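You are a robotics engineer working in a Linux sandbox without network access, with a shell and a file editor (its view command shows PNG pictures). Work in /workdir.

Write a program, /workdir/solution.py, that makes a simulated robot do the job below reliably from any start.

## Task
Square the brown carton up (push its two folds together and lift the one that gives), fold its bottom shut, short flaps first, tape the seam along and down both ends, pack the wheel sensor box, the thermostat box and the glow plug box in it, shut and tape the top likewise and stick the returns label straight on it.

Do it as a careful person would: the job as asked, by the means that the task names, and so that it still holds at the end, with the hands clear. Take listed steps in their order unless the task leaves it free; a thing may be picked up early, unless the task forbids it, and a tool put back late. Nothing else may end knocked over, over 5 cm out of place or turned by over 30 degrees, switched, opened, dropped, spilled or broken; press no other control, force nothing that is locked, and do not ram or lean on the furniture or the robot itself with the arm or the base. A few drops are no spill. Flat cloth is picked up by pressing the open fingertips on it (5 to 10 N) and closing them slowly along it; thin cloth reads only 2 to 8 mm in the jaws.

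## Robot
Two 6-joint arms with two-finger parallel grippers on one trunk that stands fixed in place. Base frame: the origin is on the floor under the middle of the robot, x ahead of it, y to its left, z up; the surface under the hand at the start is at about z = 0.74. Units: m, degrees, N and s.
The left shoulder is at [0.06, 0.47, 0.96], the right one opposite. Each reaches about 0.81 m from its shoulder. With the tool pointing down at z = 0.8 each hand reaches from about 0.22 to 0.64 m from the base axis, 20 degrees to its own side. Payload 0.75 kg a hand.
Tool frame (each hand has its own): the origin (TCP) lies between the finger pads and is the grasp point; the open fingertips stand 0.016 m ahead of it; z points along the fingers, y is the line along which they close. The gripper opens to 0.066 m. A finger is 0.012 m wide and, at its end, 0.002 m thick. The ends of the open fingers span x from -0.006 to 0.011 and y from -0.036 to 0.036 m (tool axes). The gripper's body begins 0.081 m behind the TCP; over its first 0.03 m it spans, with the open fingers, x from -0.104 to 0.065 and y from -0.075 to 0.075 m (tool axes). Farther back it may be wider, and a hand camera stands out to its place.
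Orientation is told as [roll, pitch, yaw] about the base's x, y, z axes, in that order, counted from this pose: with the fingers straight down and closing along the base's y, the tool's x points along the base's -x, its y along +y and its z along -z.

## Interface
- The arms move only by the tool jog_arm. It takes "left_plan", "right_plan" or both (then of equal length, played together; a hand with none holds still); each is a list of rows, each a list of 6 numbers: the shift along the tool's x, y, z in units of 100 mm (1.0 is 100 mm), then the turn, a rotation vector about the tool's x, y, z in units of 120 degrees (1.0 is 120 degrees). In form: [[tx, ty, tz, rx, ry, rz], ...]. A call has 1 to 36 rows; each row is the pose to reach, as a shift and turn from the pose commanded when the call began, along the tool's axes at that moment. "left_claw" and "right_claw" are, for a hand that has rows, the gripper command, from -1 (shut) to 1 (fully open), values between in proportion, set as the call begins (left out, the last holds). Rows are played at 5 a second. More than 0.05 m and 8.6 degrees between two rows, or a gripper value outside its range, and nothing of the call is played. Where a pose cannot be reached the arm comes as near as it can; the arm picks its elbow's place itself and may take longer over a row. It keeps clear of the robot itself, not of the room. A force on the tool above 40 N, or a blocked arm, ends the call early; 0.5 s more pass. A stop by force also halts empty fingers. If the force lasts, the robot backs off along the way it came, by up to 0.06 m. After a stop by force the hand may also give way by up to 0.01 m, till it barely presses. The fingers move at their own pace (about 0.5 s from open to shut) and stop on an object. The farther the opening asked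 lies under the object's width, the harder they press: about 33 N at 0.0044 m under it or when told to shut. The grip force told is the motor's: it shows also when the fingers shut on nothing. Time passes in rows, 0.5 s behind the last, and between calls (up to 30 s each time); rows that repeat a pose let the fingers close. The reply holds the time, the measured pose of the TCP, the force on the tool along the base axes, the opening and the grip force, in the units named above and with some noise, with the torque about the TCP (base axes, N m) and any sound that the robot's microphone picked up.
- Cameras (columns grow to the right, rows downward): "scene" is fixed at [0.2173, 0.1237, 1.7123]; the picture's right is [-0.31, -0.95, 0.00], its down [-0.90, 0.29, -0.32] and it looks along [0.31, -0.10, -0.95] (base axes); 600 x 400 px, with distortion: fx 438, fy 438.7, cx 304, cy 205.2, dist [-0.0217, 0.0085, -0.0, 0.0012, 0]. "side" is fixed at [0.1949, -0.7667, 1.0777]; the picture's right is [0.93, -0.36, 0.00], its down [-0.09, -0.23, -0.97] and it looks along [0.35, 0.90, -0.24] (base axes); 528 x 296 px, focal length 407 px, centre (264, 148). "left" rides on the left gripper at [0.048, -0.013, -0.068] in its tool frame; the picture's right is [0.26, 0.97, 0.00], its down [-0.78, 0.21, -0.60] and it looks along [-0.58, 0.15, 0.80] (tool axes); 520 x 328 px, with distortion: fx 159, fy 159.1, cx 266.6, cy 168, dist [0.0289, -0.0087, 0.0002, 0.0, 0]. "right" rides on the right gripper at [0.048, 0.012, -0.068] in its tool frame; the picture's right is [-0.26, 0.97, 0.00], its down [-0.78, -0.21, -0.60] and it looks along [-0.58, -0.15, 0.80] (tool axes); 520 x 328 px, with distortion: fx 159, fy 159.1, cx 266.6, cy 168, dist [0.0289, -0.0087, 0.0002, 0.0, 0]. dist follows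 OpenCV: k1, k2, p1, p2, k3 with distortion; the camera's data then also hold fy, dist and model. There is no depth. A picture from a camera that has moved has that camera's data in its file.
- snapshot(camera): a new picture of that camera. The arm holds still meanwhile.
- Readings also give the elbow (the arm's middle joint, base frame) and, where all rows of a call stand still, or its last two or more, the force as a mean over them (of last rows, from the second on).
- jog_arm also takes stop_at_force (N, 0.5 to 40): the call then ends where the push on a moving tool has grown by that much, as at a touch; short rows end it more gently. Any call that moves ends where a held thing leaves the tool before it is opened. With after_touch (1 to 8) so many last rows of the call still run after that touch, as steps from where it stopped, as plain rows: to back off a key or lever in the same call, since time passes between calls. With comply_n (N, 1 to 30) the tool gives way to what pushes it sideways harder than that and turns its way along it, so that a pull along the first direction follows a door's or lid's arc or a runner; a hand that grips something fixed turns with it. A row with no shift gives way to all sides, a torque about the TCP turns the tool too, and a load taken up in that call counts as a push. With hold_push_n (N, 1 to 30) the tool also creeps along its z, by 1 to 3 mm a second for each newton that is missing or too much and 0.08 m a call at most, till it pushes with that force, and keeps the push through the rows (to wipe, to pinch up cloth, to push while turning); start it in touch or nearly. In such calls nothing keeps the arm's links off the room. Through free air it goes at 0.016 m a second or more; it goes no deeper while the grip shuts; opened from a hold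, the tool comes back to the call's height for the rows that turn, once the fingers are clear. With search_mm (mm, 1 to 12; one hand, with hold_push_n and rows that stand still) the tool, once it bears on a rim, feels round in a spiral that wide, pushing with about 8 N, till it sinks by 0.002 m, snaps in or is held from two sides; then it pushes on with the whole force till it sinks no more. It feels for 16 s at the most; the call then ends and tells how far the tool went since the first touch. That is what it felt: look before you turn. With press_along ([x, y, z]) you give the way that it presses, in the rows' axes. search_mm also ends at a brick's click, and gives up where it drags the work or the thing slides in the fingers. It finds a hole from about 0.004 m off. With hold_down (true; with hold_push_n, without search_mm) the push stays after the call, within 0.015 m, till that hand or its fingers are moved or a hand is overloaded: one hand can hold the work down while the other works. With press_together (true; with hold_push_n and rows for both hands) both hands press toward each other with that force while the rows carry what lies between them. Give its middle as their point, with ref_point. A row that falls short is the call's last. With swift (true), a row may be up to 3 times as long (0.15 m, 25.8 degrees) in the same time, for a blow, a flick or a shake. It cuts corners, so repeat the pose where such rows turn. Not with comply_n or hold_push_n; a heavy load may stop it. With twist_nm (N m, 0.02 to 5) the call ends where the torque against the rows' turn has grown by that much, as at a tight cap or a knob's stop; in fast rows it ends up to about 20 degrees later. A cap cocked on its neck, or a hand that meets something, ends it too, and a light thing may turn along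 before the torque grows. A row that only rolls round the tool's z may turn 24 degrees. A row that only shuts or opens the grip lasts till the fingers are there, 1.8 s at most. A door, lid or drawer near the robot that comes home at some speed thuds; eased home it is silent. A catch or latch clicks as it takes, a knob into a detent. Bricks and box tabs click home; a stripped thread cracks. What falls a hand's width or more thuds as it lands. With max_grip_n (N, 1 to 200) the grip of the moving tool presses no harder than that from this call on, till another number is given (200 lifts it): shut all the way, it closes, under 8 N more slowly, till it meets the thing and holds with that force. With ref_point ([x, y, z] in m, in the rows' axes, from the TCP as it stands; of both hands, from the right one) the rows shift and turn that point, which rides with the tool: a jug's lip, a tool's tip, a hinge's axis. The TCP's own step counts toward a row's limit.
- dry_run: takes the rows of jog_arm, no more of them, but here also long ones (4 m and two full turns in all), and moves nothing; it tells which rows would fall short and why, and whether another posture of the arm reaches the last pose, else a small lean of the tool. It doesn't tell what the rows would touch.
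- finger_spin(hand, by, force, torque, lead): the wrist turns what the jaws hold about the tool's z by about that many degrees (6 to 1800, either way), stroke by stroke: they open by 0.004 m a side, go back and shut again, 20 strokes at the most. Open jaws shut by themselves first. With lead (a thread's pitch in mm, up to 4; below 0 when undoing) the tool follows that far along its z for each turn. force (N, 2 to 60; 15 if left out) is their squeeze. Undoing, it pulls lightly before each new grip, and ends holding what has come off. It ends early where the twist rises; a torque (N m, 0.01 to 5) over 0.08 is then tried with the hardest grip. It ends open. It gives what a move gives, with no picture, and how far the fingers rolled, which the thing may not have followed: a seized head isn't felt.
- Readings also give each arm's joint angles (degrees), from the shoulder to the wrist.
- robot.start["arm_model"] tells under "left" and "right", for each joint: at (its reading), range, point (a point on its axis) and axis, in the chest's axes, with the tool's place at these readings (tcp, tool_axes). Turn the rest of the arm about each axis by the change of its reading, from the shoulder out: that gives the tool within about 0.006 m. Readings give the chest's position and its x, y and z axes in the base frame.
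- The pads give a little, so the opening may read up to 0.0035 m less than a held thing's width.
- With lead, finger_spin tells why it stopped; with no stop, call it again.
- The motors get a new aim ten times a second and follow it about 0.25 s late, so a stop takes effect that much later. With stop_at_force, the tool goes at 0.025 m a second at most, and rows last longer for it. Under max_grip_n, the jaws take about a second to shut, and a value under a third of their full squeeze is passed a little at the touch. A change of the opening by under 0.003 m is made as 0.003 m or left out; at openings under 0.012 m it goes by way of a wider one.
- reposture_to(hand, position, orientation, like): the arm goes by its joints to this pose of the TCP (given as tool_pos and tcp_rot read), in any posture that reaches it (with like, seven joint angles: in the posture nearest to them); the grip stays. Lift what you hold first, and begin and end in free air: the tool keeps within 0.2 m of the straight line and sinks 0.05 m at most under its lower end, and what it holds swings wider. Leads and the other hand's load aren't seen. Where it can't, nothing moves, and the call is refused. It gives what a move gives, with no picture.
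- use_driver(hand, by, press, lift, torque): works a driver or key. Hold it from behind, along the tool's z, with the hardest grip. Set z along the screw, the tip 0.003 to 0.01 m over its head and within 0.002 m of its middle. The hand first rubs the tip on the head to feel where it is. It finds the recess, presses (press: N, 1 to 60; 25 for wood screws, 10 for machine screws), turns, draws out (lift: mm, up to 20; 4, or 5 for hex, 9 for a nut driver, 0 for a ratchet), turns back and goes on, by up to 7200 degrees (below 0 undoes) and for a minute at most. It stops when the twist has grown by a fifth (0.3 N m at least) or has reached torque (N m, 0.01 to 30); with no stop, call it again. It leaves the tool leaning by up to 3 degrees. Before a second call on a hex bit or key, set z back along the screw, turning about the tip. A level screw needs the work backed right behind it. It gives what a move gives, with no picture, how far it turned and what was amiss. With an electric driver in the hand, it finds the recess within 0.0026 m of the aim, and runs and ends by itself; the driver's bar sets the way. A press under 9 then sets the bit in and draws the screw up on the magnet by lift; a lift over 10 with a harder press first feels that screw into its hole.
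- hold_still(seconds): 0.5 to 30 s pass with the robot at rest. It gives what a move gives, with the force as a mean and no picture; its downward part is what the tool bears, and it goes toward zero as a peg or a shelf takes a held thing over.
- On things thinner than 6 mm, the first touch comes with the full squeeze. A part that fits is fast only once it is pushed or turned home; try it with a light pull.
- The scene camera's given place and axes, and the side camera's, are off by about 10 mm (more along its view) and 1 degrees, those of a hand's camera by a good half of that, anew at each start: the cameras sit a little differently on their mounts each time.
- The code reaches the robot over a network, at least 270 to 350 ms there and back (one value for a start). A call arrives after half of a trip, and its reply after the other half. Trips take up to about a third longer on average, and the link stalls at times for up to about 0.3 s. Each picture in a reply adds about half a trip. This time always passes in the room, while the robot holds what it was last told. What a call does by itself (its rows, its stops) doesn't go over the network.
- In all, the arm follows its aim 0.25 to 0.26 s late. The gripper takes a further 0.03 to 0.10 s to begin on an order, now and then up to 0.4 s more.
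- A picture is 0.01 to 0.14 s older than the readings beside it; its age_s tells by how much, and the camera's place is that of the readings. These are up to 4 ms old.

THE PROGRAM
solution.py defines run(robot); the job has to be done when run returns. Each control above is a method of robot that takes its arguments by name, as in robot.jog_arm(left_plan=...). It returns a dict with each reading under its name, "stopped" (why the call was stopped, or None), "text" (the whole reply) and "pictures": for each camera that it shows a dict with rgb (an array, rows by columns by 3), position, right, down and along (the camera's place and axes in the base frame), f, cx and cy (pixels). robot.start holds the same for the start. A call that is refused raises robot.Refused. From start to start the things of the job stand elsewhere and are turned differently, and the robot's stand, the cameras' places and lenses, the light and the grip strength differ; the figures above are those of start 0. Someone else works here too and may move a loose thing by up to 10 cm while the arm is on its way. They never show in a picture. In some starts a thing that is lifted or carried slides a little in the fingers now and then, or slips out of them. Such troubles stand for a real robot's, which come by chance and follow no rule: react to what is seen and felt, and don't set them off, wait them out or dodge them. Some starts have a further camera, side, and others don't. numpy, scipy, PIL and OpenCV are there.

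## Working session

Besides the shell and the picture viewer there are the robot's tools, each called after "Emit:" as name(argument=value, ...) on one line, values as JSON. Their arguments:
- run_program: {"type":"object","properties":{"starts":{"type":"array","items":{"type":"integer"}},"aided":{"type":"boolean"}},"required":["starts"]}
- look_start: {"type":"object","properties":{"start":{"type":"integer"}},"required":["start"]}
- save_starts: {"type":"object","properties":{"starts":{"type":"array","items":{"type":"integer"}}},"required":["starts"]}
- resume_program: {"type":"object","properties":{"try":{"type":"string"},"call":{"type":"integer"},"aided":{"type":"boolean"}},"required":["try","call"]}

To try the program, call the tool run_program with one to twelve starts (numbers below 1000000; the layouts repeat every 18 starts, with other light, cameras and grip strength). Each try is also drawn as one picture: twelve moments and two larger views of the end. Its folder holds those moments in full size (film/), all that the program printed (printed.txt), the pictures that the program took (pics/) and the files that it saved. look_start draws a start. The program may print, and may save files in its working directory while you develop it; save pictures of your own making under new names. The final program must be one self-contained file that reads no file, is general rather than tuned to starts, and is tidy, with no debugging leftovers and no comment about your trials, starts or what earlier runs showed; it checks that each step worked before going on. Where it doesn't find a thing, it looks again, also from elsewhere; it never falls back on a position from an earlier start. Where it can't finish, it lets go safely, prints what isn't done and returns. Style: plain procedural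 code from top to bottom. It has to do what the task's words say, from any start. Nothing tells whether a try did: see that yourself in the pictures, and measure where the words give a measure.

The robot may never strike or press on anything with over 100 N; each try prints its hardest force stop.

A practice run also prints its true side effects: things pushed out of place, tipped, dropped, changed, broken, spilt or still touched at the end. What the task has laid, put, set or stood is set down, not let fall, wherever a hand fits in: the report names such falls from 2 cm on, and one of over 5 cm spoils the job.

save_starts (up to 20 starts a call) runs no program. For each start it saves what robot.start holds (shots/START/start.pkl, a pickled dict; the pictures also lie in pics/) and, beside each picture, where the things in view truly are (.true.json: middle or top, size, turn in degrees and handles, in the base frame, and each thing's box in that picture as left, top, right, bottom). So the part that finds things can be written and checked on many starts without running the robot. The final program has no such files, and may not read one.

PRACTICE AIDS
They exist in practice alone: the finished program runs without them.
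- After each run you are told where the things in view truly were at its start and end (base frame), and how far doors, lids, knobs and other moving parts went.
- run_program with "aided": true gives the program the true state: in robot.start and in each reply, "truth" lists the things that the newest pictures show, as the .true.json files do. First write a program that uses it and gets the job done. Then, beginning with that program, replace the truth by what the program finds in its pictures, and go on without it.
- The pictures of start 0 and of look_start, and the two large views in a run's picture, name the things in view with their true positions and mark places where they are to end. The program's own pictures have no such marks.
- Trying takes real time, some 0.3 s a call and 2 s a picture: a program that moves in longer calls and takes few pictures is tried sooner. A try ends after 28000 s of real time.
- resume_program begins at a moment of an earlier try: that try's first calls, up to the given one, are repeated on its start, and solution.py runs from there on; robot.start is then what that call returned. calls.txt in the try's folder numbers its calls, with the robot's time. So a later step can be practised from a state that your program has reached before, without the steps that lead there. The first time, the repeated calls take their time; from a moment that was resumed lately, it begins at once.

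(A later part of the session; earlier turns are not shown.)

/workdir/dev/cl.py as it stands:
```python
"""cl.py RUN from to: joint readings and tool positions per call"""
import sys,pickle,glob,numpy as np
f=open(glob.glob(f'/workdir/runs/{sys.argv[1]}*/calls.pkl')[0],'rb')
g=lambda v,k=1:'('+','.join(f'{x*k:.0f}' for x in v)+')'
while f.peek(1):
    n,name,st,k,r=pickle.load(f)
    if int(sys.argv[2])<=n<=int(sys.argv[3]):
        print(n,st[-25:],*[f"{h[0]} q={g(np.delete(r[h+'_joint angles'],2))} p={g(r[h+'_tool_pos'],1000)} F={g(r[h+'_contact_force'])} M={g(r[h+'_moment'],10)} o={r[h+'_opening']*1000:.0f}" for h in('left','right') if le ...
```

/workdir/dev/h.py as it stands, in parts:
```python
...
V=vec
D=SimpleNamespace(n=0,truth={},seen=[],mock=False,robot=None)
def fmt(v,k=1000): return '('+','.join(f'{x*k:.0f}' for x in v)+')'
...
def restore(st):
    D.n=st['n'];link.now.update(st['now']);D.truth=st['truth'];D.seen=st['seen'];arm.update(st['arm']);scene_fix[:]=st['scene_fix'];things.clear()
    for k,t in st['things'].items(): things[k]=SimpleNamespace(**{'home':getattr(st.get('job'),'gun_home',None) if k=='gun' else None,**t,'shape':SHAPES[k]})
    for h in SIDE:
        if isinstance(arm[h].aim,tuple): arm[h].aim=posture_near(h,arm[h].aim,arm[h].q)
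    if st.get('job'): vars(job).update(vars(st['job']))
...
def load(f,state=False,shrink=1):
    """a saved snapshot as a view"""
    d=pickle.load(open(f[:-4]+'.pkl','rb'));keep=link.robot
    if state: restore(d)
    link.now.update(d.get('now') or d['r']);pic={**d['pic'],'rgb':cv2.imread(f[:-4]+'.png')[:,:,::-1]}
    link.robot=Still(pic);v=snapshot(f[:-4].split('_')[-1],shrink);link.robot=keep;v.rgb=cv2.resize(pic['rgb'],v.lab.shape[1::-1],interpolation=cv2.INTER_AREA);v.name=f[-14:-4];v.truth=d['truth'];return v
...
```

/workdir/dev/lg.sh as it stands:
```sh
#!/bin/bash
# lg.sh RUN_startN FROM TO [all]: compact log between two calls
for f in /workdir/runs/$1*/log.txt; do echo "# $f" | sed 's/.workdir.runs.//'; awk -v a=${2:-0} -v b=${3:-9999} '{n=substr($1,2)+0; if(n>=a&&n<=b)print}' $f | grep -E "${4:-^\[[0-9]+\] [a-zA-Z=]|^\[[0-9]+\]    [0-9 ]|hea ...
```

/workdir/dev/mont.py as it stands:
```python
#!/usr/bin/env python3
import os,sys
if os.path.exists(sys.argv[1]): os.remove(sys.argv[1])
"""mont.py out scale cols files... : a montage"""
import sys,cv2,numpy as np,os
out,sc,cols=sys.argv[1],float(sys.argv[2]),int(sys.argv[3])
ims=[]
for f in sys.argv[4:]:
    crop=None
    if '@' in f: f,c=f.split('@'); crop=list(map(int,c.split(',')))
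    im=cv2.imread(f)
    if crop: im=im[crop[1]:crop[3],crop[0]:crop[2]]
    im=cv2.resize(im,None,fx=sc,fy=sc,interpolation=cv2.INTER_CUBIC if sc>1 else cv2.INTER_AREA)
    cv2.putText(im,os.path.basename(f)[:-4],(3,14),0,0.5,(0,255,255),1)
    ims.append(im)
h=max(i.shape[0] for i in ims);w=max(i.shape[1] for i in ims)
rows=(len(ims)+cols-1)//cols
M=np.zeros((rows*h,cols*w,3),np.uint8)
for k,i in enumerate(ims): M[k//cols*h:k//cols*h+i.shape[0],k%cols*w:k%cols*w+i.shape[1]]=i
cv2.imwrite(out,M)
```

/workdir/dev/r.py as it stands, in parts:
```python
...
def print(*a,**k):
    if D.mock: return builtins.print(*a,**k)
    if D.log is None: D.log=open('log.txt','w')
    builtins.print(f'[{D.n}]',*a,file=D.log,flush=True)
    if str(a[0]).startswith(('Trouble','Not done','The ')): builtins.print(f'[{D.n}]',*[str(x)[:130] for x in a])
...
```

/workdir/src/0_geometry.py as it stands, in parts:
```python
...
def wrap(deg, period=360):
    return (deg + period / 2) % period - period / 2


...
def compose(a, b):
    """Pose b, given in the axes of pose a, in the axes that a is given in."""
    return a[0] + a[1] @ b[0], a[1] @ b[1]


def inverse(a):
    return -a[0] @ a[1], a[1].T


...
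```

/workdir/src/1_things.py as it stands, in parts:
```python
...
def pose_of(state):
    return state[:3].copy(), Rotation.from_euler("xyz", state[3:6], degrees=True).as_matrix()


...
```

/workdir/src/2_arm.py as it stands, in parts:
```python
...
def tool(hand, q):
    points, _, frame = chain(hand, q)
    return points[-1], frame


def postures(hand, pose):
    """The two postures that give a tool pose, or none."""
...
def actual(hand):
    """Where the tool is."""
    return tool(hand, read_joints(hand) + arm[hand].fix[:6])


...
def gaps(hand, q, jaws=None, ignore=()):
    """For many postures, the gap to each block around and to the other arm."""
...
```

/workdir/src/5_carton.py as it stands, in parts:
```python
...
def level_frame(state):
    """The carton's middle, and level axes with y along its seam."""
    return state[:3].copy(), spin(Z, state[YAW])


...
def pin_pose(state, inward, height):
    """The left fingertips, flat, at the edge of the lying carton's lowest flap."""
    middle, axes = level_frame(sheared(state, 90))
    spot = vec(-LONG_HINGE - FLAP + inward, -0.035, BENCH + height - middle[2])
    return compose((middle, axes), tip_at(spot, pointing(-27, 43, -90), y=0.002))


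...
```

Emit:
run_program(starts=[200,201,203,204,206,207,209,212], aided=true)

```text
start 200: the program ran to its end; ended at 1497 s after 578 calls; force stops 0; side effects: none; picture: runs/096_start200/film.png
truly, at the start (base frame, m): brown carton middle [0.48, 0.065, 0.742], turned -90.0 degrees; wheel sensor box middle [0.355, 0.306, 0.758], turned 128.0 degrees; brown carton inside top [0.435, 0.065, 0.828], turned -90.0 degrees; thermostat box middle [0.467, 0.246, 0.76], turned 22.0 degrees; glow plug box middle [0.65, 0.334, 0.754], turned 60.0 degrees; returns label middle [0.405, -0.33, 0.815], turned -90.0 degrees; brown carton back bottom flap middle [0.386, -0.105, 0.752], turned to 0.0 degrees (shut 90.0, open 0.0); brown carton right bottom flap middle [0.39, -0.14, 0.745], turned to -0.0 degrees (shut 90.0, open 0.0); brown carton front bottom flap middle [0.386, 0.065, 0.742], turned to 0.0 degrees (shut 90.0, open 0.0); brown carton back wall middle [0.48, -0.105, 0.752], turned to 178.0 degrees (shut 90.0, open 0.0); brown carton left bottom flap middle [0.39, 0.1, 0.749], turned to 0.0 degrees (shut 90.0, open 0.0); brown carton left wall middle [0.48, 0.1, 0.749], turned to 2.0 degrees (shut 90.0, open 0.0); brown carton back top flap middle [0.574, -0.105, 0.752], turned to 0.0 degrees (shut 90.0, open 0.0); brown carton front top flap middle [0.574, 0.065, 0.742], turned to 0.0 degrees (shut 90.0, open 0.0); brown carton left top flap middle [0.57, 0.1, 0.749], turned to 0.0 degrees (shut 90.0, open 0.0); label feeder middle [0.431, -0.33, 0.777], turned -90.0 degrees
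truly, at the end (base frame, m): brown carton middle [0.524, -0.006, 0.792], turned -57.0 degrees; thermostat box middle [0.498, -0.028, 0.765], turned -56.0 degrees; returns label middle [0.414, -0.077, 0.845], turned -148.0 degrees; label feeder middle [0.431, -0.33, 0.777], turned -90.0 degrees; brown carton back wall middle [0.38, -0.103, 0.792], turned to 91.8 degrees (shut 90.0, open 0.0); red tape gun middle [0.619, -0.413, 0.769], turned -97.0 degrees
truly, parts that move: brown carton back bottom flap turns from 90 (shut) to 0 (open) degrees: 0 at the start, -0.2 to 90.3 on the way, 90 at the end; brown carton right bottom flap turns from 90 (shut) to 0 (open) degrees: -0 at the start, -0.4 to 146.8 on the way, 89.7 at the end; brown carton front bottom flap turns from 90 (shut) to 0 (open) degrees: 0 at the start, -0.5 to 90.3 on the way, 90 at the end; brown carton back wall turns from 90 (shut) to 0 (open) degrees: 178 at the start, 45 to 178 on the way, 91.8 at the end; brown carton left bottom flap turns from 90 (shut) to 0 (open) degrees: 0 at the start, -1.3 to 140.8 on the way, 89.7 at the end; brown carton left wall turns from 90 (shut) to 0 (open) degrees: 2 at the start, 2 to 135 on the way, 88.2 at the end; brown carton back top flap turns from 90 (shut) to 0 (open) degrees: 0 at the start, -2.9 to 90.3 on the way, 90.2 at the end; brown carton front top flap turns from 90 (shut) to 0 (open) degrees: 0 at the start, -4.1 to 90.3 on the way, 90.2 at the end
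[55] Trouble while finding the things: the cameras do not agree on where the things are.
[381] Trouble while packing the thermostat box: the thermostat box does not get down to the carton's floor.
[391] Trouble while packing the thermostat box: the thermostat box does not get down to the carton's floor.
[578] The carton is packed, taped and labelled.

start 201: the program ran to its end; ended at 223 s after 105 calls; force stops 0; side effects: none; picture: runs/096_start201/film.png
truly, at the start (base frame, m): brown carton middle [0.342, 0.123, 0.742], turned -70.0 degrees; wheel sensor box middle [0.54, 0.288, 0.758], turned -61.0 degrees; brown carton inside top [0.3, 0.108, 0.828], turned -70.0 degrees; thermostat box middle [0.281, 0.35, 0.76], turned -110.0 degrees; glow plug box middle [0.497, 0.391, 0.754], turned 172.0 degrees; returns label middle [0.278, -0.364, 0.815], turned -80.0 degrees; brown carton back bottom flap middle [0.311, -0.069, 0.752], turned to 0.0 degrees (shut 90.0, open 0.0); brown carton left top flap middle [0.415, 0.186, 0.749], turned to 0.0 degrees (shut 90.0, open 0.0); brown carton back wall middle [0.399, -0.037, 0.752], turned to 178.0 degrees (shut 90.0, open 0.0); brown carton right bottom flap middle [0.326, -0.1, 0.745], turned to -0.0 degrees (shut 90.0, open 0.0); brown carton front bottom flap middle [0.254, 0.091, 0.742], turned to 0.0 degrees (shut 90.0, open 0.0); brown carton left wall middle [0.331, 0.156, 0.749], turned to 2.0 degrees (shut 90.0, open 0.0); brown carton left bottom flap middle [0.246, 0.126, 0.749], turned to 0.0 degrees (shut 90.0, open 0.0); brown carton front top flap middle [0.431, 0.154, 0.742], turned to 0.0 degrees (shut 90.0, open 0.0); brown carton right wall middle [0.411, -0.07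, 0.745], turned to 2.0 degrees (shut 90.0, open 0.0); brown carton back top flap middle [0.488, -0.006, 0.752], turned to 0.0 degrees (shut 90.0, open 0.0)
truly, at the end (base frame, m): brown carton middle [0.479, 0.045, 0.742], turned -87.0 degrees; wheel sensor box middle [0.54, 0.288, 0.758], turned -61.0 degrees; brown carton inside top [0.434, 0.043, 0.828], turned -87.0 degrees; thermostat box middle [0.281, 0.35, 0.76], turned -110.0 degrees; glow plug box middle [0.497, 0.391, 0.754], turned 172.0 degrees; returns label middle [0.278, -0.364, 0.815], turned -80.0 degrees; label feeder middle [0.304, -0.359, 0.777], turned -80.0 degrees; red tape gun middle [0.583, -0.432, 0.769], turned -98.0 degrees; brown carton right bottom flap middle [0.399, -0.164, 0.745], turned to -0.0 degrees (shut 90.0, open 0.0)
truly, parts that move: brown carton back bottom flap turns from 90 (shut) to 0 (open) degrees: 0 at the start, 0 to 0 on the way, 0 at the end; brown carton left top flap turns from 90 (shut) to 0 (open) degrees: 0 at the start, 0 to 0 on the way, 0 at the end; brown carton back wall turns from 90 (shut) to 0 (open) degrees: 178 at the start, 178 to 178 on the way, 178 at the end; brown carton right bottom flap turns from 90 (shut) to 0 (open) degrees: -0 at the start, -0 to -0 on the way, -0 at the end; brown carton front bottom flap turns from 90 (shut) to 0 (open) degrees: 0 at the start, 0 to 0 on the way, 0 at the end; brown carton left wall turns from 90 (shut) to 0 (open) degrees: 2 at the start, 2 to 2 on the way, 2 at the end; brown carton left bottom flap turns from 90 (shut) to 0 (open) degrees: 0 at the start, 0 to 0 on the way, 0 at the end; brown carton front top flap turns from 90 (shut) to 0 (open) degrees: 0 at the start, 0 to 0 on the way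, 0 at the end
[75] Trouble while squaring the carton: a move fell short.
[88] Trouble while squaring the carton: a move fell short.
[101] Trouble while squaring the carton: a move fell short.
[105] Not done: squaring the carton, standing it bottom up, folding the bottom's short flaps, shutting and taping the bottom, turning the carton o

start 203: the program ran to its end; ended at 925 s after 380 calls; force stops 0; side effects: none; picture: runs/096_start203/film.png
truly, at the start (base frame, m): brown carton middle [0.48, 0.065, 0.742], turned -90.0 degrees; wheel sensor box middle [0.377, 0.348, 0.758], turned -92.0 degrees; brown carton inside top [0.435, 0.065, 0.828], turned -90.0 degrees; thermostat box middle [0.494, 0.237, 0.76], turned -141.0 degrees; glow plug box middle [0.607, 0.357, 0.754], turned -140.0 degrees; returns label middle [0.405, -0.33, 0.815], turned -90.0 degrees; brown carton back bottom flap middle [0.386, -0.105, 0.752], turned to 0.0 degrees (shut 90.0, open 0.0); brown carton right bottom flap middle [0.39, -0.14, 0.745], turned to -0.0 degrees (shut 90.0, open 0.0); brown carton left bottom flap middle [0.39, 0.1, 0.749], turned to 0.0 degrees (shut 90.0, open 0.0); brown carton back wall middle [0.48, -0.105, 0.752], turned to 178.0 degrees (shut 90.0, open 0.0); brown carton front bottom flap middle [0.386, 0.065, 0.742], turned to 0.0 degrees (shut 90.0, open 0.0); brown carton left wall middle [0.48, 0.1, 0.749], turned to 2.0 degrees (shut 90.0, open 0.0); brown carton left top flap middle [0.57, 0.1, 0.749], turned to 0.0 degrees (shut 90.0, open 0.0); brown carton back top flap middle [0.574, -0.105, 0.752], turned to 0.0 degrees (shut 90.0, open 0.0); brown carton right top flap middle [0.57, -0.14, 0.745], turned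 to -0.0 degrees (shut 90.0, open 0.0); label feeder middle [0.431, -0.33, 0.777], turned -90.0 degrees
truly, at the end (base frame, m): brown carton middle [0.511, -0.013, 0.792], turned -54.0 degrees; wheel sensor box middle [0.413, -0.083, 0.765], turned 128.0 degrees; brown carton inside top [0.441, -0.064, 0.748], turned -54.0 degrees; thermostat box middle [0.5, 0.299, 0.76], turned -178.0 degrees; glow plug box middle [0.607, 0.357, 0.754], turned -140.0 degrees; returns label middle [0.405, -0.33, 0.815], turned -90.0 degrees; label feeder middle [0.431, -0.33, 0.777], turned -90.0 degrees; brown carton back top flap middle [0.374, -0.12, 0.886], turned to 0.5 degrees (shut 90.0, open 0.0); brown carton right top flap middle [0.514, -0.165, 0.882], turned to 0.8 degrees (shut 90.0, open 0.0); brown carton back wall middle [0.374, -0.12, 0.792], turned to 92.2 degrees (shut 90.0, open 0.0)
truly, parts that move: brown carton back bottom flap turns from 90 (shut) to 0 (open) degrees: 0 at the start, 0 to 90.3 on the way, 90.2 at the end; brown carton right bottom flap turns from 90 (shut) to 0 (open) degrees: -0 at the start, -0.8 to 146.2 on the way, 89.9 at the end; brown carton left bottom flap turns from 90 (shut) to 0 (open) degrees: 0 at the start, -0.9 to 153.4 on the way, 89.9 at the end; brown carton back wall turns from 90 (shut) to 0 (open) degrees: 178 at the start, 45 to 178 on the way, 92.2 at the end; brown carton front bottom flap turns from 90 (shut) to 0 (open) degrees: 0 at the start, 0 to 90.3 on the way, 90.2 at the end; brown carton left wall turns from 90 (shut) to 0 (open) degrees: 2 at the start, 2 to 135 on the way, 87.8 at the end; brown carton left top flap turns from 90 (shut) to 0 (open) degrees: 0 at the start, -0.6 to 1.2 on the way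, 0.1 at the end; brown carton back top flap turns from 90 (shut) to 0 (open) degrees: 0 at the start, -3 to 1.2 on the way, 0.5 at the end
[55] Trouble while finding the things: the cameras do not agree on where the things are.
[355] Trouble while packing the thermostat box: the thermostat box does not get down to the carton's floor.
[365] Trouble while packing the thermostat box: the thermostat box does not get down to the carton's floor.
[375] Trouble while packing the thermostat box: the thermostat box does not get down to the carton's floor.
[380] Not done: packing the thermostat box, packing the glow plug box, centring the boxes, folding the top's short flaps, shutting and taping the

start 204: the program ran to its end; ended at 1322 s after 505 calls; force stops 0; side effects: none; picture: runs/096_start204/film.png
truly, at the start (base frame, m): brown carton middle [0.431, 0.033, 0.742], turned -82.0 degrees; wheel sensor box middle [0.364, 0.289, 0.758], turned 73.0 degrees; brown carton inside top [0.387, 0.027, 0.828], turned -82.0 degrees; thermostat box middle [0.494, 0.258, 0.76], turned -63.0 degrees; glow plug box middle [0.68, 0.249, 0.754], turned 13.0 degrees; returns label middle [0.43, -0.346, 0.815], turned -77.0 degrees; brown carton back bottom flap middle [0.361, -0.148, 0.752], turned to 0.0 degrees (shut 90.0, open 0.0); brown carton front bottom flap middle [0.339, 0.02, 0.742], turned to 0.0 degrees (shut 90.0, open 0.0); brown carton left bottom flap middle [0.338, 0.055, 0.749], turned to 0.0 degrees (shut 90.0, open 0.0); brown carton right bottom flap middle [0.37, -0.183, 0.745], turned to -0.0 degrees (shut 90.0, open 0.0); brown carton back wall middle [0.454, -0.136, 0.752], turned to 178.0 degrees (shut 90.0, open 0.0);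 brown carton left wall middle [0.427, 0.067, 0.749], turned to 2.0 degrees (shut 90.0, open 0.0); brown carton left top flap middle [0.516, 0.08, 0.749], turned to 0.0 degrees (shut 90.0, open 0.0); brown carton back top flap middle [0.547, -0.123, 0.752], turned to 0.0 degrees (shut 90.0, open 0.0); brown carton front top flap middle [0.524, 0.045, 0.742], turned to 0.0 degrees (shut 90.0, open 0.0); label feeder middle [0.455, -0.34, 0.777], turned -77.0 degrees
truly, at the end (base frame, m): wheel sensor box middle [0.396, -0.079, 0.765], turned -55.0 degrees; brown carton inside top [0.441, -0.045, 0.748], turned -55.0 degrees; thermostat box middle [0.484, -0.013, 0.765], turned -54.0 degrees; glow plug box middle [0.44, -0.047, 0.761], turned -55.0 degrees; returns label middle [0.408, -0.072, 0.845], turned -147.0 degrees; label feeder middle [0.455, -0.34, 0.777], turned -77.0 degrees; brown carton back wall middle [0.373, -0.1, 0.792], turned to 92.2 degrees (shut 90.0, open 0.0); red tape gun middle [0.621, -0.443, 0.769], turned -93.0 degrees
truly, parts that move: brown carton back bottom flap turns from 90 (shut) to 0 (open) degrees: 0 at the start, -1.7 to 90.3 on the way, 90 at the end; brown carton front bottom flap turns from 90 (shut) to 0 (open) degrees: 0 at the start, -1.9 to 90.3 on the way, 90 at the end; brown carton left bottom flap turns from 90 (shut) to 0 (open) degrees: 0 at the start, -0.8 to 153 on the way, 89.7 at the end; brown carton right bottom flap turns from 90 (shut) to 0 (open) degrees: -0 at the start, -0.6 to 147.1 on the way, 89.7 at the end; brown carton back wall turns from 90 (shut) to 0 (open) degrees: 178 at the start, 45 to 178 on the way, 92.2 at the end; brown carton left wall turns from 90 (shut) to 0 (open) degrees: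 2 at the start, 2 to 135 on the way, 87.8 at the end; brown carton left top flap turns from 90 (shut) to 0 (open) degrees: 0 at the start, -0.1 to 152 on the way, 92.4 at the end; brown carton back top flap turns from 90 (shut) to 0 (open) degrees: 0 at the start, -3.6 to 90.3 on the way, 90.2 at the end
[505] The carton is packed, taped and labelled.

start 206: the program ran to its end; ended at 1294 s after 495 calls; force stops 0; side effects: none; picture: runs/096_start206/film.png
truly, at the start (base frame, m): brown carton middle [0.473, 0.172, 0.742], turned -88.0 degrees; wheel sensor box middle [0.354, 0.37, 0.758], turned -91.0 degrees; brown carton inside top [0.429, 0.171, 0.828], turned -88.0 degrees; thermostat box middle [0.605, 0.369, 0.76], turned 118.0 degrees; glow plug box middle [0.477, 0.395, 0.754], turned 152.0 degrees; returns label middle [0.416, -0.338, 0.815], turned -116.0 degrees; brown carton back bottom flap middle [0.384, -0.001, 0.752], turned to 0.0 degrees (shut 90.0, open 0.0); brown carton right bottom flap middle [0.389, -0.036, 0.745], turned to -0.0 degrees (shut 90.0, open 0.0); brown carton back wall middle [0.478, 0.002, 0.752], turned to 178.0 degrees (shut 90.0, open 0.0); brown carton right wall middle [0.479, -0.033, 0.745], turned to 2.0 degrees (shut 90.0, open 0.0); brown carton left wall middle [0.472, 0.207, 0.749], turned to 2.0 degrees (shut 90.0, open 0.0); brown carton left bottom flap middle [0.382, 0.204, 0.749], turned to 0.0 degrees (shut 90.0, open 0.0); brown carton left top flap middle [0.562, 0.21, 0.749], turned to 0.0 degrees (shut 90.0, open 0.0); brown carton front bottom flap middle [0.379, 0.169, 0.742], turned to 0.0 degrees (shut 90.0, open 0.0); brown carton back top flap middle [0.572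, 0.005, 0.752], turned to 0.0 degrees (shut 90.0, open 0.0); brown carton right top flap middle [0.569, -0.03, 0.745], turned to -0.0 degrees (shut 90.0, open 0.0)
truly, at the end (base frame, m): brown carton middle [0.505, 0.002, 0.792], turned -52.0 degrees; wheel sensor box middle [0.394, -0.086, 0.765], turned 128.0 degrees; brown carton inside top [0.437, -0.051, 0.748], turned -52.0 degrees; thermostat box middle [0.478, -0.017, 0.765], turned 129.0 degrees; glow plug box middle [0.437, -0.055, 0.761], turned 127.0 degrees; returns label middle [0.405, -0.081, 0.845], turned -143.0 degrees; label feeder middle [0.439, -0.35, 0.777], turned -116.0 degrees; brown carton back wall middle [0.373, -0.11, 0.792], turned to 92.1 degrees (shut 90.0, open 0.0)
truly, parts that move: brown carton back bottom flap turns from 90 (shut) to 0 (open) degrees: 0 at the start, 0 to 90.3 on the way, 90 at the end; brown carton right bottom flap turns from 90 (shut) to 0 (open) degrees: -0 at the start, -1.1 to 147 on the way, 89.7 at the end; brown carton back wall turns from 90 (shut) to 0 (open) degrees: 178 at the start, 45 to 178 on the way, 92.1 at the end; brown carton right wall turns from 90 (shut) to 0 (open) degrees: 2 at the start, 2 to 135 on the way, 87.9 at the end; brown carton left wall turns from 90 (shut) to 0 (open) degrees: 2 at the start, 2 to 135 on the way, 87.9 at the end; brown carton left bottom flap turns from 90 (shut) to 0 (open) degrees: 0 at the start, -1 to 153.1 on the way, 89.7 at the end; brown carton left top flap turns from 90 (shut) to 0 (open) degrees: 0 at the start, -0.7 to 152 on the way, 92.5 at the end; brown carton front bottom flap turns from 90 (shut) to 0 (open) degrees: 0 at the start, -0.1 to 90.3 on the way, 90 at the end
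[495] The carton is packed, taped and labelled.

start 207: the program ran to its end; ended at 1289 s after 475 calls; force stops 0; side effects: none; picture: runs/096_start207/film.png
truly, at the start (base frame, m): brown carton middle [0.48, 0.065, 0.742], turned -90.0 degrees; wheel sensor box middle [0.595, 0.383, 0.758], turned -8.0 degrees; brown carton inside top [0.435, 0.065, 0.828], turned -90.0 degrees; thermostat box middle [0.481, 0.369, 0.76], turned -150.0 degrees; glow plug box middle [0.596, 0.251, 0.754], turned -46.0 degrees; returns label middle [0.405, -0.33, 0.815], turned -90.0 degrees; brown carton back bottom flap middle [0.386, -0.105, 0.752], turned to 0.0 degrees (shut 90.0, open 0.0); brown carton right bottom flap middle [0.39, -0.14, 0.745], turned to -0.0 degrees (shut 90.0, open 0.0); brown carton front bottom flap middle [0.386, 0.065, 0.742], turned to 0.0 degrees (shut 90.0, open 0.0); brown carton back wall middle [0.48, -0.105, 0.752], turned to 178.0 degrees (shut 90.0, open 0.0); brown carton left bottom flap middle [0.39, 0.1, 0.749], turned to 0.0 degrees (shut 90.0, open 0.0); brown carton left wall middle [0.48, 0.1, 0.749], turned to 2.0 degrees (shut 90.0, open 0.0); brown carton back top flap middle [0.574, -0.105, 0.752], turned to 0.0 degrees (shut 90.0, open 0.0); brown carton right top flap middle [0.57, -0.14, 0.745], turned to -0.0 degrees (shut 90.0, open 0.0); brown carton left top flap middle [0.57, 0.1, 0.749], turned to 0.0 degrees (shut 90.0, open 0.0); brown carton front top flap middle [0.574, 0.065, 0.742], turned to 0.0 degrees (shut 90.0, open 0.0)
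truly, at the end (base frame, m): brown carton middle [0.519, 0.008, 0.792], turned -56.0 degrees; wheel sensor box middle [0.402, -0.071, 0.765], turned -58.0 degrees; brown carton inside top [0.447, -0.04, 0.748], turned -56.0 degrees; thermostat box middle [0.491, -0.015, 0.765], turned 125.0 degrees; glow plug box middle [0.449, -0.046, 0.761], turned -56.0 degrees; returns label middle [0.412, -0.065, 0.845], turned -148.0 degrees; label feeder middle [0.431, -0.33, 0.777], turned -90.0 degrees
truly, parts that move: brown carton back bottom flap turns from 90 (shut) to 0 (open) degrees: 0 at the start, 0 to 90.3 on the way, 90 at the end; brown carton right bottom flap turns from 90 (shut) to 0 (open) degrees: -0 at the start, -0.4 to 146.9 on the way, 89.7 at the end; brown carton front bottom flap turns from 90 (shut) to 0 (open) degrees: 0 at the start, 0 to 90.3 on the way, 90 at the end; brown carton back wall turns from 90 (shut) to 0 (open) degrees: 178 at the start, 45 to 178 on the way, 92.2 at the end; brown carton left bottom flap turns from 90 (shut) to 0 (open) degrees: 0 at the start, -0.7 to 153.4 on the way, 89.7 at the end; brown carton left wall turns from 90 (shut) to 0 (open) degrees: 2 at the start, 2 to 135 on the way, 87.8 at the end; brown carton back top flap turns from 90 (shut) to 0 (open) degrees: 0 at the start, -2.8 to 90.3 on the way, 90.2 at the end; brown carton right top flap turns from 90 (shut) to 0 (open) degrees: -0 at the start, -0.3 to 147 on the way, 89.9 at the end
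[475] The carton is packed, taped and labelled.

start 209: the program ran to its end; ended at 1032 s after 413 calls; force stops 0; side effects: none; picture: runs/096_start209/film.png
truly, at the start (base frame, m): brown carton middle [0.383, 0.058, 0.742], turned -67.0 degrees; wheel sensor box middle [0.275, 0.307, 0.758], turned -81.0 degrees; brown carton inside top [0.342, 0.041, 0.828], turned -67.0 degrees; thermostat box middle [0.401, 0.259, 0.76], turned -73.0 degrees; glow plug box middle [0.406, 0.43, 0.754], turned 145.0 degrees; returns label middle [0.31, -0.347, 0.815], turned -80.0 degrees; brown carton back bottom flap middle [0.362, -0.135, 0.752], turned to 0.0 degrees (shut 90.0, open 0.0); brown carton back wall middle [0.449, -0.098, 0.752], turned to 178.0 degrees (shut 90.0, open 0.0); brown carton front bottom flap middle [0.296, 0.022, 0.742], turned to 0.0 degrees (shut 90.0, open 0.0); brown carton right bottom flap middle [0.379, -0.166, 0.745], turned to -0.0 degrees (shut 90.0, open 0.0); brown carton left bottom flap middle [0.286, 0.056, 0.749], turned to 0.0 degrees (shut 90.0, open 0.0); brown carton right wall middle [0.462, -0.131, 0.745], turned to 2.0 degrees (shut 90.0, open 0.0); brown carton left wall middle [0.369, 0.091, 0.749], turned to 2.0 degrees (shut 90.0, open 0.0); brown carton back top flap middle [0.535, -0.062, 0.752], turned to 0.0 degrees (shut 90.0, open 0.0); brown carton right top flap middle [0.545, -0.096, 0.745], turned to -0.0 degrees (shut 90.0, open 0.0); brown carton front top flap middle [0.469, 0.095, 0.742], turned to 0.0 degrees (shut 90.0, open 0.0)
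truly, at the end (base frame, m): brown carton middle [0.517, 0.002, 0.792], turned -58.0 degrees; wheel sensor box middle [0.393, -0.075, 0.765], turned -58.0 degrees; brown carton inside top [0.443, -0.044, 0.748], turned -58.0 degrees; thermostat box middle [0.488, -0.013, 0.766], turned -62.0 degrees; glow plug box middle [0.405, 0.431, 0.754], turned 145.0 degrees; returns label middle [0.31, -0.347, 0.815], turned -80.0 degrees; label feeder middle [0.335, -0.343, 0.777], turned -80.0 degrees; red tape gun middle [0.499, -0.419, 0.769], turned -94.0 degrees; brown carton back top flap middle [0.373, -0.095, 0.886], turned to 0.3 degrees (shut 90.0, open 0.0); brown carton right top flap middle [0.509, -0.15, 0.882], turned to -0.1 degrees (shut 90.0, open 0.0)
truly, parts that move: brown carton back bottom flap turns from 90 (shut) to 0 (open) degrees: 0 at the start, -0.6 to 90.3 on the way, 90.1 at the end; brown carton back wall turns from 90 (shut) to 0 (open) degrees: 178 at the start, 45.1 to 178 on the way, 92.2 at the end; brown carton front bottom flap turns from 90 (shut) to 0 (open) degrees: 0 at the start, -1.5 to 90.3 on the way, 90.1 at the end; brown carton right bottom flap turns from 90 (shut) to 0 (open) degrees: -0 at the start, -1 to 146.8 on the way, 89.8 at the end; brown carton left bottom flap turns from 90 (shut) to 0 (open) degrees: 0 at the start, -0.9 to 153.5 on the way, 89.8 at the end; brown carton right wall turns from 90 (shut) to 0 (open) degrees: 2 at the start, 2 to 134.9 on the way, 87.8 at the end; brown carton left wall turns from 90 (shut) to 0 (open) degrees: 2 at the start, 2 to 134.9 on the way, 87.8 at the end; brown carton back top flap turns from 90 (shut) to 0 (open) degrees: 0 at the start, -3.7 to 1.2 on the way,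 0.3 at the end
[296] Trouble while packing the wheel sensor box: stopped in row 4 (left hand): the held thing left the tool; the commanded pose is now 
[306] Trouble while packing the wheel sensor box: the wheel sensor box is not seen in the hand.
[385] Trouble while packing the glow plug box: stopped in row 4 (left hand): the held thing left the tool; the commanded pose is now the
[393] Trouble while packing the glow plug box: the glow plug box is not seen in the hand.
[413] Trouble while packing the glow plug box: the glow plug box is not found.
[413] Not done: packing the glow plug box, centring the boxes, folding the top's short flaps, shutting and taping the top, sticking the label on,

start 212: the program ran to its end; ended at 1413 s after 522 calls; force stops 0; side effects: none; picture: runs/096_start212/film.png
truly, at the start (base frame, m): brown carton middle [0.471, 0.049, 0.742], turned -95.0 degrees; wheel sensor box middle [0.401, 0.359, 0.758], turned -11.0 degrees; brown carton inside top [0.427, 0.053, 0.828], turned -95.0 degrees; thermostat box middle [0.42, 0.247, 0.76], turned 171.0 degrees; glow plug box middle [0.532, 0.361, 0.754], turned -124.0 degrees; returns label middle [0.415, -0.321, 0.815], turned -92.0 degrees; brown carton back bottom flap middle [0.362, -0.112, 0.752], turned to 0.0 degrees (shut 90.0, open 0.0); brown carton right bottom flap middle [0.362, -0.147, 0.745], turned to -0.0 degrees (shut 90.0, open 0.0); brown carton back wall middle [0.455, -0.12, 0.752], turned to 178.0 degrees (shut 90.0, open 0.0); brown carton front bottom flap middle [0.378, 0.058, 0.742], turned to 0.0 degrees (shut 90.0, open 0.0); brown carton left bottom flap middle [0.385, 0.092, 0.749], turned to 0.0 degrees (shut 90.0, open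 0.0); brown carton left wall middle [0.475, 0.084, 0.749], turned to 2.0 degrees (shut 90.0, open 0.0); brown carton back top flap middle [0.549, -0.129, 0.752], turned to 0.0 degrees (shut 90.0, open 0.0); brown carton front top flap middle [0.565, 0.04, 0.742], turned to 0.0 degrees (shut 90.0, open 0.0); brown carton left top flap middle [0.564, 0.075, 0.749], turned to 0.0 degrees (shut 90.0, open 0.0); label feeder middle [0.441, -0.322, 0.777], turned -92.0 degrees
truly, at the end (base frame, m): brown carton middle [0.502, -0.005, 0.792], turned -54.0 degrees; glow plug box middle [0.433, -0.062, 0.761], turned 125.0 degrees; returns label middle [0.398, -0.084, 0.845], turned -145.0 degrees; label feeder middle [0.441, -0.322, 0.777], turned -92.0 degrees; brown carton back wall middle [0.365, -0.112, 0.792], turned to 92.1 degrees (shut 90.0, open 0.0); brown carton back top flap middle [0.4, -0.086, 0.843], turned to 90.2 degrees (shut 90.0, open 0.0)
truly, parts that move: brown carton back bottom flap turns from 90 (shut) to 0 (open) degrees: 0 at the start, 0 to 90.3 on the way, 90 at the end; brown carton right bottom flap turns from 90 (shut) to 0 (open) degrees: -0 at the start, -0.2 to 146.9 on the way, 89.7 at the end; brown carton back wall turns from 90 (shut) to 0 (open) degrees: 178 at the start, 45 to 178 on the way, 92.1 at the end; brown carton front bottom flap turns from 90 (shut) to 0 (open) degrees: 0 at the start, -1.2 to 90.3 on the way, 90 at the end; brown carton left bottom flap turns from 90 (shut) to 0 (open) degrees: 0 at the start, -0.9 to 152.8 on the way, 89.8 at the end; brown carton left wall turns from 90 (shut) to 0 (open) degrees: 2 at the start, 2 to 135 on the way, 87.9 at the end; brown carton back top flap turns from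 90 (shut) to 0 (open) degrees: 0 at the start, -2.7 to 90.3 on the way, 90.2 at the end; brown carton front top flap turns from 90 (shut) to 0 (open) degrees: 0 at the start, 0 to 90.3 on the way, 90.2 at the end
[283] Trouble while packing the wheel sensor box: stopped in row 4 (left hand): the held thing left the tool; the commanded pose is now 
[355] Trouble while packing the glow plug box: stopped in row 4 (left hand): the held thing left the tool; the commanded pose is now the
[522] The carton is packed, taped and labelled.
```

```bash
cd /workdir; dev/lg.sh 096_start201 55 80 . | cut -c1-420; grep -h "out of reach" runs/096_start201/log.txt | head -2 | cut -c1-600; python3 dev/cl.py 096_start201 66 75
```

```text
# 096_start201/log.txt
[55] . square_up:107>slide_flat:82>approach:118>set_jaws:361 rF=(5,-1,2) o=20.2
[56] . square_up:107>slide_flat:82>approach:118>travel:354>swing:181 rF=(-5,-8,2) o=20.2
[59] carton slr 0.89 (370,47,747) 0 90 20 2 | true (371,43,747) 0 90 19 2
[60] . square_up:107>slide_flat:82 lF=(-1,0,-4) o=20.0 rF=(-0,-0,-5) o=20.2
[61] . square_up:107>slide_flat:82 lF=(-0,-0,-4) o=20.0 rF=(1,1,-3) o=20.2
[62] carton s 0.88 (483,-34,747) 0 90 4 2 | true (483,-40,747) 0 90 3 2
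[63] . square_up:108>approach:118>set_jaws:361 lF=(2,-0,-4) o=0.0
[64] . square_up:108>approach:118>travel:354>swing:181 lF=(1,-6,-6) o=0.0
[65] . square_up:108>approach:118>set_jaws:361 rF=(-1,-2,-5) o=0.0
[66] . square_up:108>approach:118>travel:354>swing:181 rF=(8,5,-4) o=0.0
[69] carton slr 0.89 (483,-34,747) 0 90 3 2 | true (483,-40,747) 0 90 3 2
[70] . square_up:110>pin_lower_layer:94 lF=(-2,5,4) o=0.0
[71] . square_up:110>pin_lower_layer:95 lF=(-2,5,4) o=0.0 left hand out of reach, approached as far as the arm can: row 3 (row 3: the arm would meet the robot's body; short by 0.007 m and 0.
[71] raised at square_up:110>pin_lower_layer:95
[71] == cp t71 t=174
[75] state (483,-34,747) 0 90 3 2 | true (483,-40,747) 0 90 3 2
[75] Trouble while squaring the carton: a move fell short.
[76] . back_off:48>withdraw:346 lF=(3,-6,-4) o=0.0
[77] carton s 0.92 (483,-34,747) 0 90 4 2 | true (483,-40,747) 0 90 3 2
[78] . square_up:108>approach:118>travel:354>swing:181 lF=(1,-2,1) o=0.0
[79] . square_up:108>approach:118>travel:354>swing:181 rF=(3,2,1) o=0.0
[71]   . square_up:110>pin_lower_layer:95 lF=(-2,5,4) o=0.0 left hand out of reach, approached as far as the arm can: row 3 (row 3: the arm would meet the robot's body; short by 0.007 m and 0.0 degrees)
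[84]   . square_up:110>pin_lower_layer:95 lF=(-2,4,4) o=0.0 left hand out of reach, approached as far as the arm can: row 2 (row 2: the arm would meet the robot's body; short by 0.004 m and 0.0 degrees)
66 :118>travel:354>swing:181 r q=(28,26,103,3,51,-69) p=(425,-262,819) F=(8,5,-4) M=(0,-2,0) o=0
70 up:110>pin_lower_layer:94 l q=(74,43,102,-91,32,-143) p=(303,-5,760) F=(-2,5,4) M=(1,-1,2) o=0
71 up:110>pin_lower_layer:95 l q=(74,44,101,-92,32,-142) p=(303,-6,754) F=(-2,5,4) M=(0,-1,1) o=0
```

```bash
cd /workdir && dev/lg.sh 096_start203 340 380 . | cut -c1-200; python3 dev/cl.py 096_start203 345 356
```

```text
# 096_start203/log.txt
[340] thermostat ls 0.85 (508,301,760) 2 | true-est (-8,-2,0) yaw -1 tilt 0
[341] . pack:188>take_box:62 lF=(1,-1,3) o=65.8
[342] . pack:188>take_box:63>grip:367>set_jaws:361 lF=(1,-2,2) o=53.9
[343] . pack:188>take_box:65 lF=(0,1,-6) o=53.9
[344] . pack:190>put_in:166>approach:118>travel:354>swing:181 lF=(-6,5,2) o=53.9
[345] . pack:190>put_in:166>approach:118>travel:354>swing:178
[346] . pack:190>put_in:166>approach:118>travel:354>swing:181 lF=(-7,12,-4) o=53.9
[348] carton sl 0.83 (437,-51,792) 0 360 37 88 0/1/3/1 | true (427,-53,792) 0 360 36 88 0/1/1/4
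[349] in hand thermostat (-1,1,2) (-0,0,0) true-est (-9,-0,4) yaw -1 tilt 17
[350] . pack:190>put_in:169 lF=(-5,1,33) o=53.9
[351] . pack:190>put_in:171 lF=(8,-12,-0) o=53.9
[351] raised at pack:190>put_in:172
[351] == cp t351 t=879
[355] state (437,-51,792) 0 360 37 88 0/1/3/1 | true (432,-57,792) 0 360 36 88 0/1/1/4
[355] Trouble while packing the thermostat: the thermostat box does not get down to the carton's floor.
[356] . pack:190>put_in:166>approach:118>travel:354>swing:181 lF=(-8,10,-5) o=53.9
[358] carton sl 0.84 (442,-55,792) 0 360 37 88 0/1/3/1 | true (432,-57,792) 0 360 36 88 0/1/1/4
[359] in hand thermostat (0,0,0) (-0,0,0) true-est (-9,0,3) yaw -0 tilt 17
[360] . pack:190>put_in:169 lF=(-5,3,30) o=53.9
[361] . pack:190>put_in:171 lF=(8,-14,0) o=53.9
[361] raised at pack:190>put_in:172
[361] == cp t361 t=895
[365] state (442,-55,792) 0 360 37 88 0/1/3/1 | true (438,-63,792) 0 360 36 88 0/1/1/4
[365] Trouble while packing the thermostat: the thermostat box does not get down to the carton's floor.
[366] . pack:190>put_in:166>approach:118>travel:354>swing:181 lF=(8,-15,2) o=53.9
[368] carton sl 0.83 (447,-60,792) 0 360 36 87 1/1/3/1 | true (438,-63,792) 0 360 36 88 0/1/1/4
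[369] in hand thermostat (1,-0,0) (360,-0,-0) true-est (-9,-1,4) yaw -1 tilt 17
[370] . pack:190>put_in:169 lF=(-10,11,29) o=53.9
[371] . pack:190>put_in:171 lF=(9,-13,2) o=53.9
[371] raised at pack:190>put_in:172
[371] == cp t371 t=910
[375] state (447,-60,792) 0 360 36 87 1/1/3/1 | true (443,-66,792) 0 360 36 88 0/1/1/4
[375] Trouble while packing the thermostat: the thermostat box does not get down to the carton's floor.
[376] . put_back:58>travel:354>swing:181 lF=(8,-4,-4) o=53.9
[377] . put_back:59 lF=(1,0,2) o=53.9
[378] . put_back:61>set_jaws:361 lF=(0,-0,2) o=65.9
[379] . put_back:62 lF=(-0,1,-4) o=65.9
[379] == cp 13 t=922
[380] . clear_away:22>rest:389>travel:354>swing:181 lF=(5,-1,2) o=65.9
345 :118>travel:354>swing:178 l q=(37,27,86,101,9,-95) p=(563,59,1007) F=(-3,1,2) M=(1,-0,2) o=54
346 :118>travel:354>swing:181 l q=(58,35,55,-19,72,2) p=(422,9,989) F=(-7,12,-4) M=(-2,-0,-1) o=54
350 pack:190>put_in:169 l q=(58,54,48,-25,56,7) p=(464,-39,848) F=(-5,1,33) M=(14,-9,8) o=54
351 pack:190>put_in:171 l q=(58,35,55,-19,73,2) p=(417,8,988) F=(8,-12,-0) M=(-1,-1,-1) o=54
356 :118>travel:354>swing:181 l q=(58,36,54,-20,73,2) p=(423,10,989) F=(-8,10,-5) M=(-0,0,0) o=54
```

```bash
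cd /workdir && cat > /tmp/a.py <<'EOF'
exec(open('/workdir/dev/h.py').read())
for d in sorted(glob.glob('/workdir/runs/09[16]*/cp_1.pkl')):
    restore(pickle.load(open(d,'rb')))
    s=things['carton'].state.copy();s[:2]=.48,-.02;s[YAW]=0
    p=pin_pose(s,-.015,-.003);q=postures('left',p)[0]
    r=tool('left',q-arm['left'].fix[:6])
    T=D.truth
    print(d.split('/')[-2][-3:],'L',fmt(arm['left'].fix[:6],10),'R',fmt(arm['right'].fix[:6],10),'read-act',fmt(r[0]-p[0]),'trunk',fmt(gaps('left',np.array([q,q-arm['left'].fix[:6]]),0)[:,1]),'leaf',fmt(things['leaflet'].state[:1]),'err',*[fmt((V(*T[n]['centre'])-things[k].state[:3])[:2]) for k,n in (('label','returns label'),('thermostat box',)*2)])
EOF
python3 /tmp/a.py; python3 dev/mont.py v/a.png 1.0 2 runs/096_start203/s348_left.png runs/096_start203/s347_scene.png; dev/lg.sh 096_start203 0 110 | head -24
```

```text
100 L (-11,2,-6,25,-1,-24) R (10,2,-2,-29,-20,-19) read-act (-9,-5,1) trunk (5,-3) leaf (760) err (-8,1) (-5,-0)
102 L (3,7,-9,-20,12,-2) R (-1,-0,-1,8,-6,24) read-act (-3,6,-2) trunk (5,5) leaf (755) err (-2,-2) (-1,-3)
111 L (-17,-5,7,24,18,-6) R (-2,-1,3,22,-19,5) read-act (-17,-16,-3) trunk (5,-7) leaf (648) err (-5,-2) (7,-2)
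116 L (2,5,-7,-8,8,31) R (-4,-1,2,8,-2,23) read-act (-2,4,-1) trunk (5,5) leaf (731) err (0,1) (-0,-1)
200 L (-12,0,-3,26,13,-60) R (10,4,-4,-25,-9,20) read-act (-13,-9,-2) trunk (5,-5) leaf (755) err (-4,0) (-0,-1)
201 L (-17,-5,7,24,18,-6) R (-3,-1,3,22,-19,6) read-act (-17,-16,-3) trunk (5,-8) leaf (648) err (-5,-2) (7,-2)
203 L (-9,4,-9,12,-6,21) R (-16,4,-11,48,-9,4) read-act (-7,-1,2) trunk (5,-2) leaf (763) err (-9,-4) (-9,-2)
204 L (-10,-3,1,36,-6,-45) R (-5,2,-2,-0,9,-5) read-act (-6,-9,2) trunk (5,-2) leaf (651) err (1,4) (-2,4)
206 L (2,5,-8,-8,8,26) R (-4,-1,2,8,-2,20) read-act (-2,4,-1) trunk (5,5) leaf (732) err (-0,0) (-1,-1)
207 L (-2,2,-3,-0,-2,11) R (-5,-2,5,10,-13,-19) read-act (-1,0,1) trunk (5,3) leaf (756) err (-3,0) (-2,-1)
209 L (13,7,-9,-37,-2,-25) R (-4,-0,1,6,-4,-31) read-act (9,16,-1) trunk (5,12) leaf (640) err (-1,1) (-4,-0)
212 L (-6,-1,1,5,13,23) R (2,3,-4,1,3,5) read-act (-8,-5,-2) trunk (5,-0) leaf (703) err (0,-1) (3,-3)
# 096_start203/log.txt
[3] carton s 0.91 (472,-30,747) 0 90 0 2 |
[3] gun s 0.89 (621,-417,769) 83
[3] label s 0.82 (397,-343,815) 0 | true-est (8,13,0) yaw -0 tilt 0
[3] leaflet s 0.93 (746,-48,740) 1
[3] wheel sensor s 0.85 (365,340,758) 89 | true-est (12,8,0) yaw -1 tilt 0
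[3] thermostat s 0.84 (484,229,760) 40 | true-est (10,8,0) yaw -1 tilt 0
[3] glow plug s 0.83 (596,350,754) 40 | true-est (11,7,0) yaw -0 tilt 0
[51] raised at survey:145
[51] == cp t51 t=120
[55] state (490,-17,747) 0 90 0 2 |
[55] Trouble while finding the things: the cameras do not agree on where the things are.
[57] carton s 0.93 (490,-17,747) 0 90 0 2 |
[57] gun s 0.90 (637,-401,769) 83
[57] label s 0.84 (414,-327,815) 0 | true-est (-9,-3,0) yaw -0 tilt 0
[57] leaflet s 0.94 (762,-37,740) 0
[57] wheel sensor s 0.85 (354,406,758) 89 | true-est (-9,-3,0) yaw -0 tilt 0
[57] thermostat s 0.84 (503,240,760) 40 | true-est (-9,-3,0) yaw -1 tilt 0
[57] glow plug s 0.83 (616,361,754) 40 | true-est (-9,-4,0) yaw 0 tilt 0
[105] == cp 1 t=240
[106] carton s 0.93 (490,-17,747) 0 90 0 2 |
```

View /workdir/v/a.png

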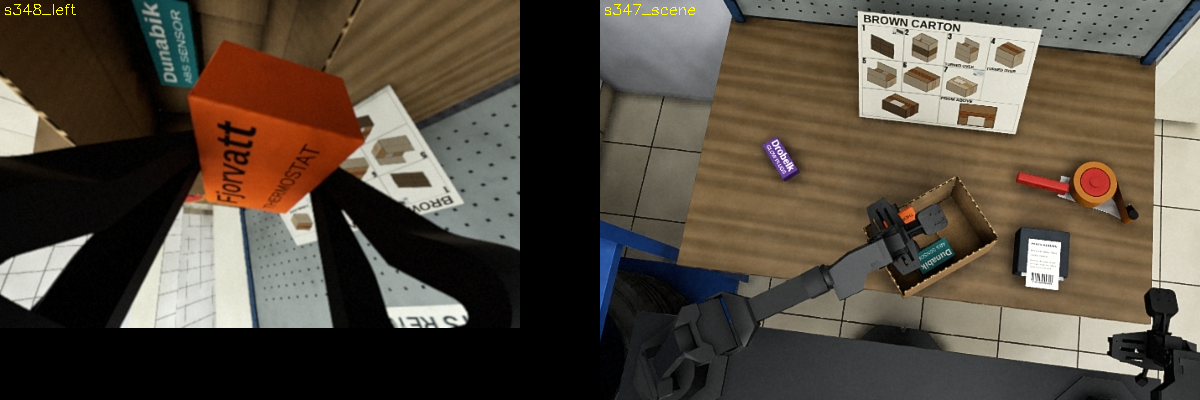

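```bash
cd /workdir && cat > dev/putin.py <<'EOF'
exec(open('/workdir/dev/h.py').read())
for d in sorted(sum((glob.glob(f'/workdir/runs/{r}*/calls.pkl') for r in sys.argv[1:]),[])):
    f=open(d,'rb');prev=None
    while f.peek(1):
        n,name,st,k,r=pickle.load(f)
        g=glob.glob(d[:-9]+f's{n-1:03d}_left.pkl')
        if st.split('>')[-1].startswith('put_in') and g:
            restore(pickle.load(open(g[0],'rb')));link.now.update(r)
            nm=[t for t in things if things[t].holder][0]
            C=level_frame(things['carton'].state);p=compose(inverse(C),actual('left'))
            b=compose(p,pose_of(things[nm].state))
            print(d.split('/')[-2][-3:],n,nm[:3],'tcp',fmt(p[0]),'box',fmt(b[0]),'rail',*[fmt(p[0]+p[1]@V(0,s*.07,-.081)) for s in (1,-1)],'F',fmt(r['left_contact_force']@C[1],1),'hand',fmt(things[nm].state[:3]),fmt(wrap(things[nm].state[3:6],180),1))
EOF
python3 dev/putin.py 096 091_start100
```

```text
100 356 whe tcp (-28,7,-8) box (-34,6,-19) rail (61,35,44) (-73,34,85) F (-0,-3,1) hand (3,-2,12) (-0,-20,0)
100 376 the tcp (31,2,-2) box (34,2,-16) rail (75,30,91) (-59,27,50) F (-1,1,2) hand (4,-1,13) (-0,-20,1)
100 412 glo tcp (-3,-6,1) box (-5,-5,-12) rail (68,24,76) (-72,24,76) F (-3,-1,6) hand (5,-3,12) (-0,-20,0)
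100 422 glo tcp (-4,-4,-3) box (-6,-2,-14) rail (65,25,73) (-75,24,73) F (-2,7,5) hand (6,-2,10) (-0,-21,0)
200 353 whe tcp (-30,5,-5) box (-32,5,-17) rail (60,29,48) (-74,32,89) F (1,-3,1) hand (4,1,12) (-0,-20,-1)
200 376 the tcp (40,-14,55) box (43,-16,39) rail (81,21,147) (-51,19,101) F (-1,9,30) hand (5,-2,15) (-0,-20,0)
200 386 the tcp (45,-13,53) box (48,-14,40) rail (85,21,146) (-47,18,99) F (-1,-3,34) hand (5,-2,13) (-0,-20,0)
200 396 the tcp (34,4,-5) box (37,3,-19) rail (78,31,89) (-56,30,47) F (1,14,2) hand (4,-1,14) (-0,-19,0)
200 444 glo tcp (-2,-7,-5) box (-5,-5,-18) rail (67,22,72) (-73,22,70) F (0,-2,4) hand (7,-3,12) (-1,-20,0)
203 327 whe tcp (-26,1,-4) box (-32,3,-16) rail (63,28,50) (-71,27,90) F (-0,-3,3) hand (6,-2,12) (-0,-20,1)
203 350 the tcp (35,-11,55) box (40,-13,42) rail (77,23,148) (-55,22,102) F (-3,4,33) hand (4,-1,14) (0,-20,-0)
203 360 the tcp (32,-12,55) box (37,-16,40) rail (74,21,147) (-59,20,102) F (-2,5,30) hand (3,-0,16) (0,-19,-0)
203 370 the tcp (37,-11,56) box (42,-14,41) rail (78,23,148) (-54,20,103) F (-2,15,29) hand (3,-0,16) (-0,-19,-0)
204 303 whe tcp (-30,5,-7) box (-34,7,-18) rail (59,32,46) (-75,31,87) F (-0,-4,1) hand (5,-0,11) (-0,-20,0)
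204 322 the tcp (29,2,-1) box (35,2,-14) rail (74,29,92) (-60,29,51) F (-1,-1,1) hand (5,2,13) (-0,-20,0)
204 371 glo tcp (-3,-1,-0) box (-3,-2,-16) rail (67,25,76) (-73,26,76) F (2,6,4) hand (5,1,15) (-0,-20,-0)
206 276 whe tcp (-28,3,-6) box (-33,6,-18) rail (60,29,48) (-74,28,88) F (-1,3,2) hand (7,-1,11) (-0,-20,0)
206 295 the tcp (25,4,9) box (31,4,-6) rail (70,32,102) (-64,32,61) F (-0,-4,2) hand (5,1,15) (0,-20,0)
206 347 glo tcp (-1,1,-1) box (-3,1,-17) rail (69,29,75) (-71,30,75) F (1,-2,0) hand (5,-2,16) (-0,-20,-0)
207 276 whe tcp (-26,5,-3) box (-31,6,-14) rail (63,33,49) (-71,32,90) F (0,-4,2) hand (4,-1,11) (-0,-20,0)
207 299 the tcp (32,-2,1) box (33,-1,-14) rail (76,27,95) (-58,25,53) F (-0,-3,2) hand (5,-3,14) (-0,-20,1)
207 341 glo tcp (0,1,-0) box (-2,-1,-18) rail (70,31,75) (-70,30,75) F (-0,-3,3) hand (4,-3,17) (-0,-20,0)
209 322 whe tcp (-33,6,-4) box (-35,7,-17) rail (56,32,48) (-78,34,89) F (-0,-3,2) hand (5,2,12) (-0,-20,-0)
209 344 the tcp (29,4,-0) box (34,3,-13) rail (74,32,93) (-60,31,52) F (-2,3,3) hand (3,0,13) (0,-20,0)
212 299 whe tcp (-30,6,-4) box (-32,6,-17) rail (59,34,48) (-75,34,89) F (1,-4,2) hand (4,1,12) (-0,-20,0)
212 322 the tcp (29,2,1) box (33,2,-15) rail (73,30,95) (-61,29,53) F (-1,-2,1) hand (5,-1,15) (-0,-20,-0)
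212 379 glo tcp (-4,0,3) box (-5,1,-15) rail (66,28,78) (-74,28,79) F (-1,-5,1) hand (7,-1,16) (-0,-20,0)
```

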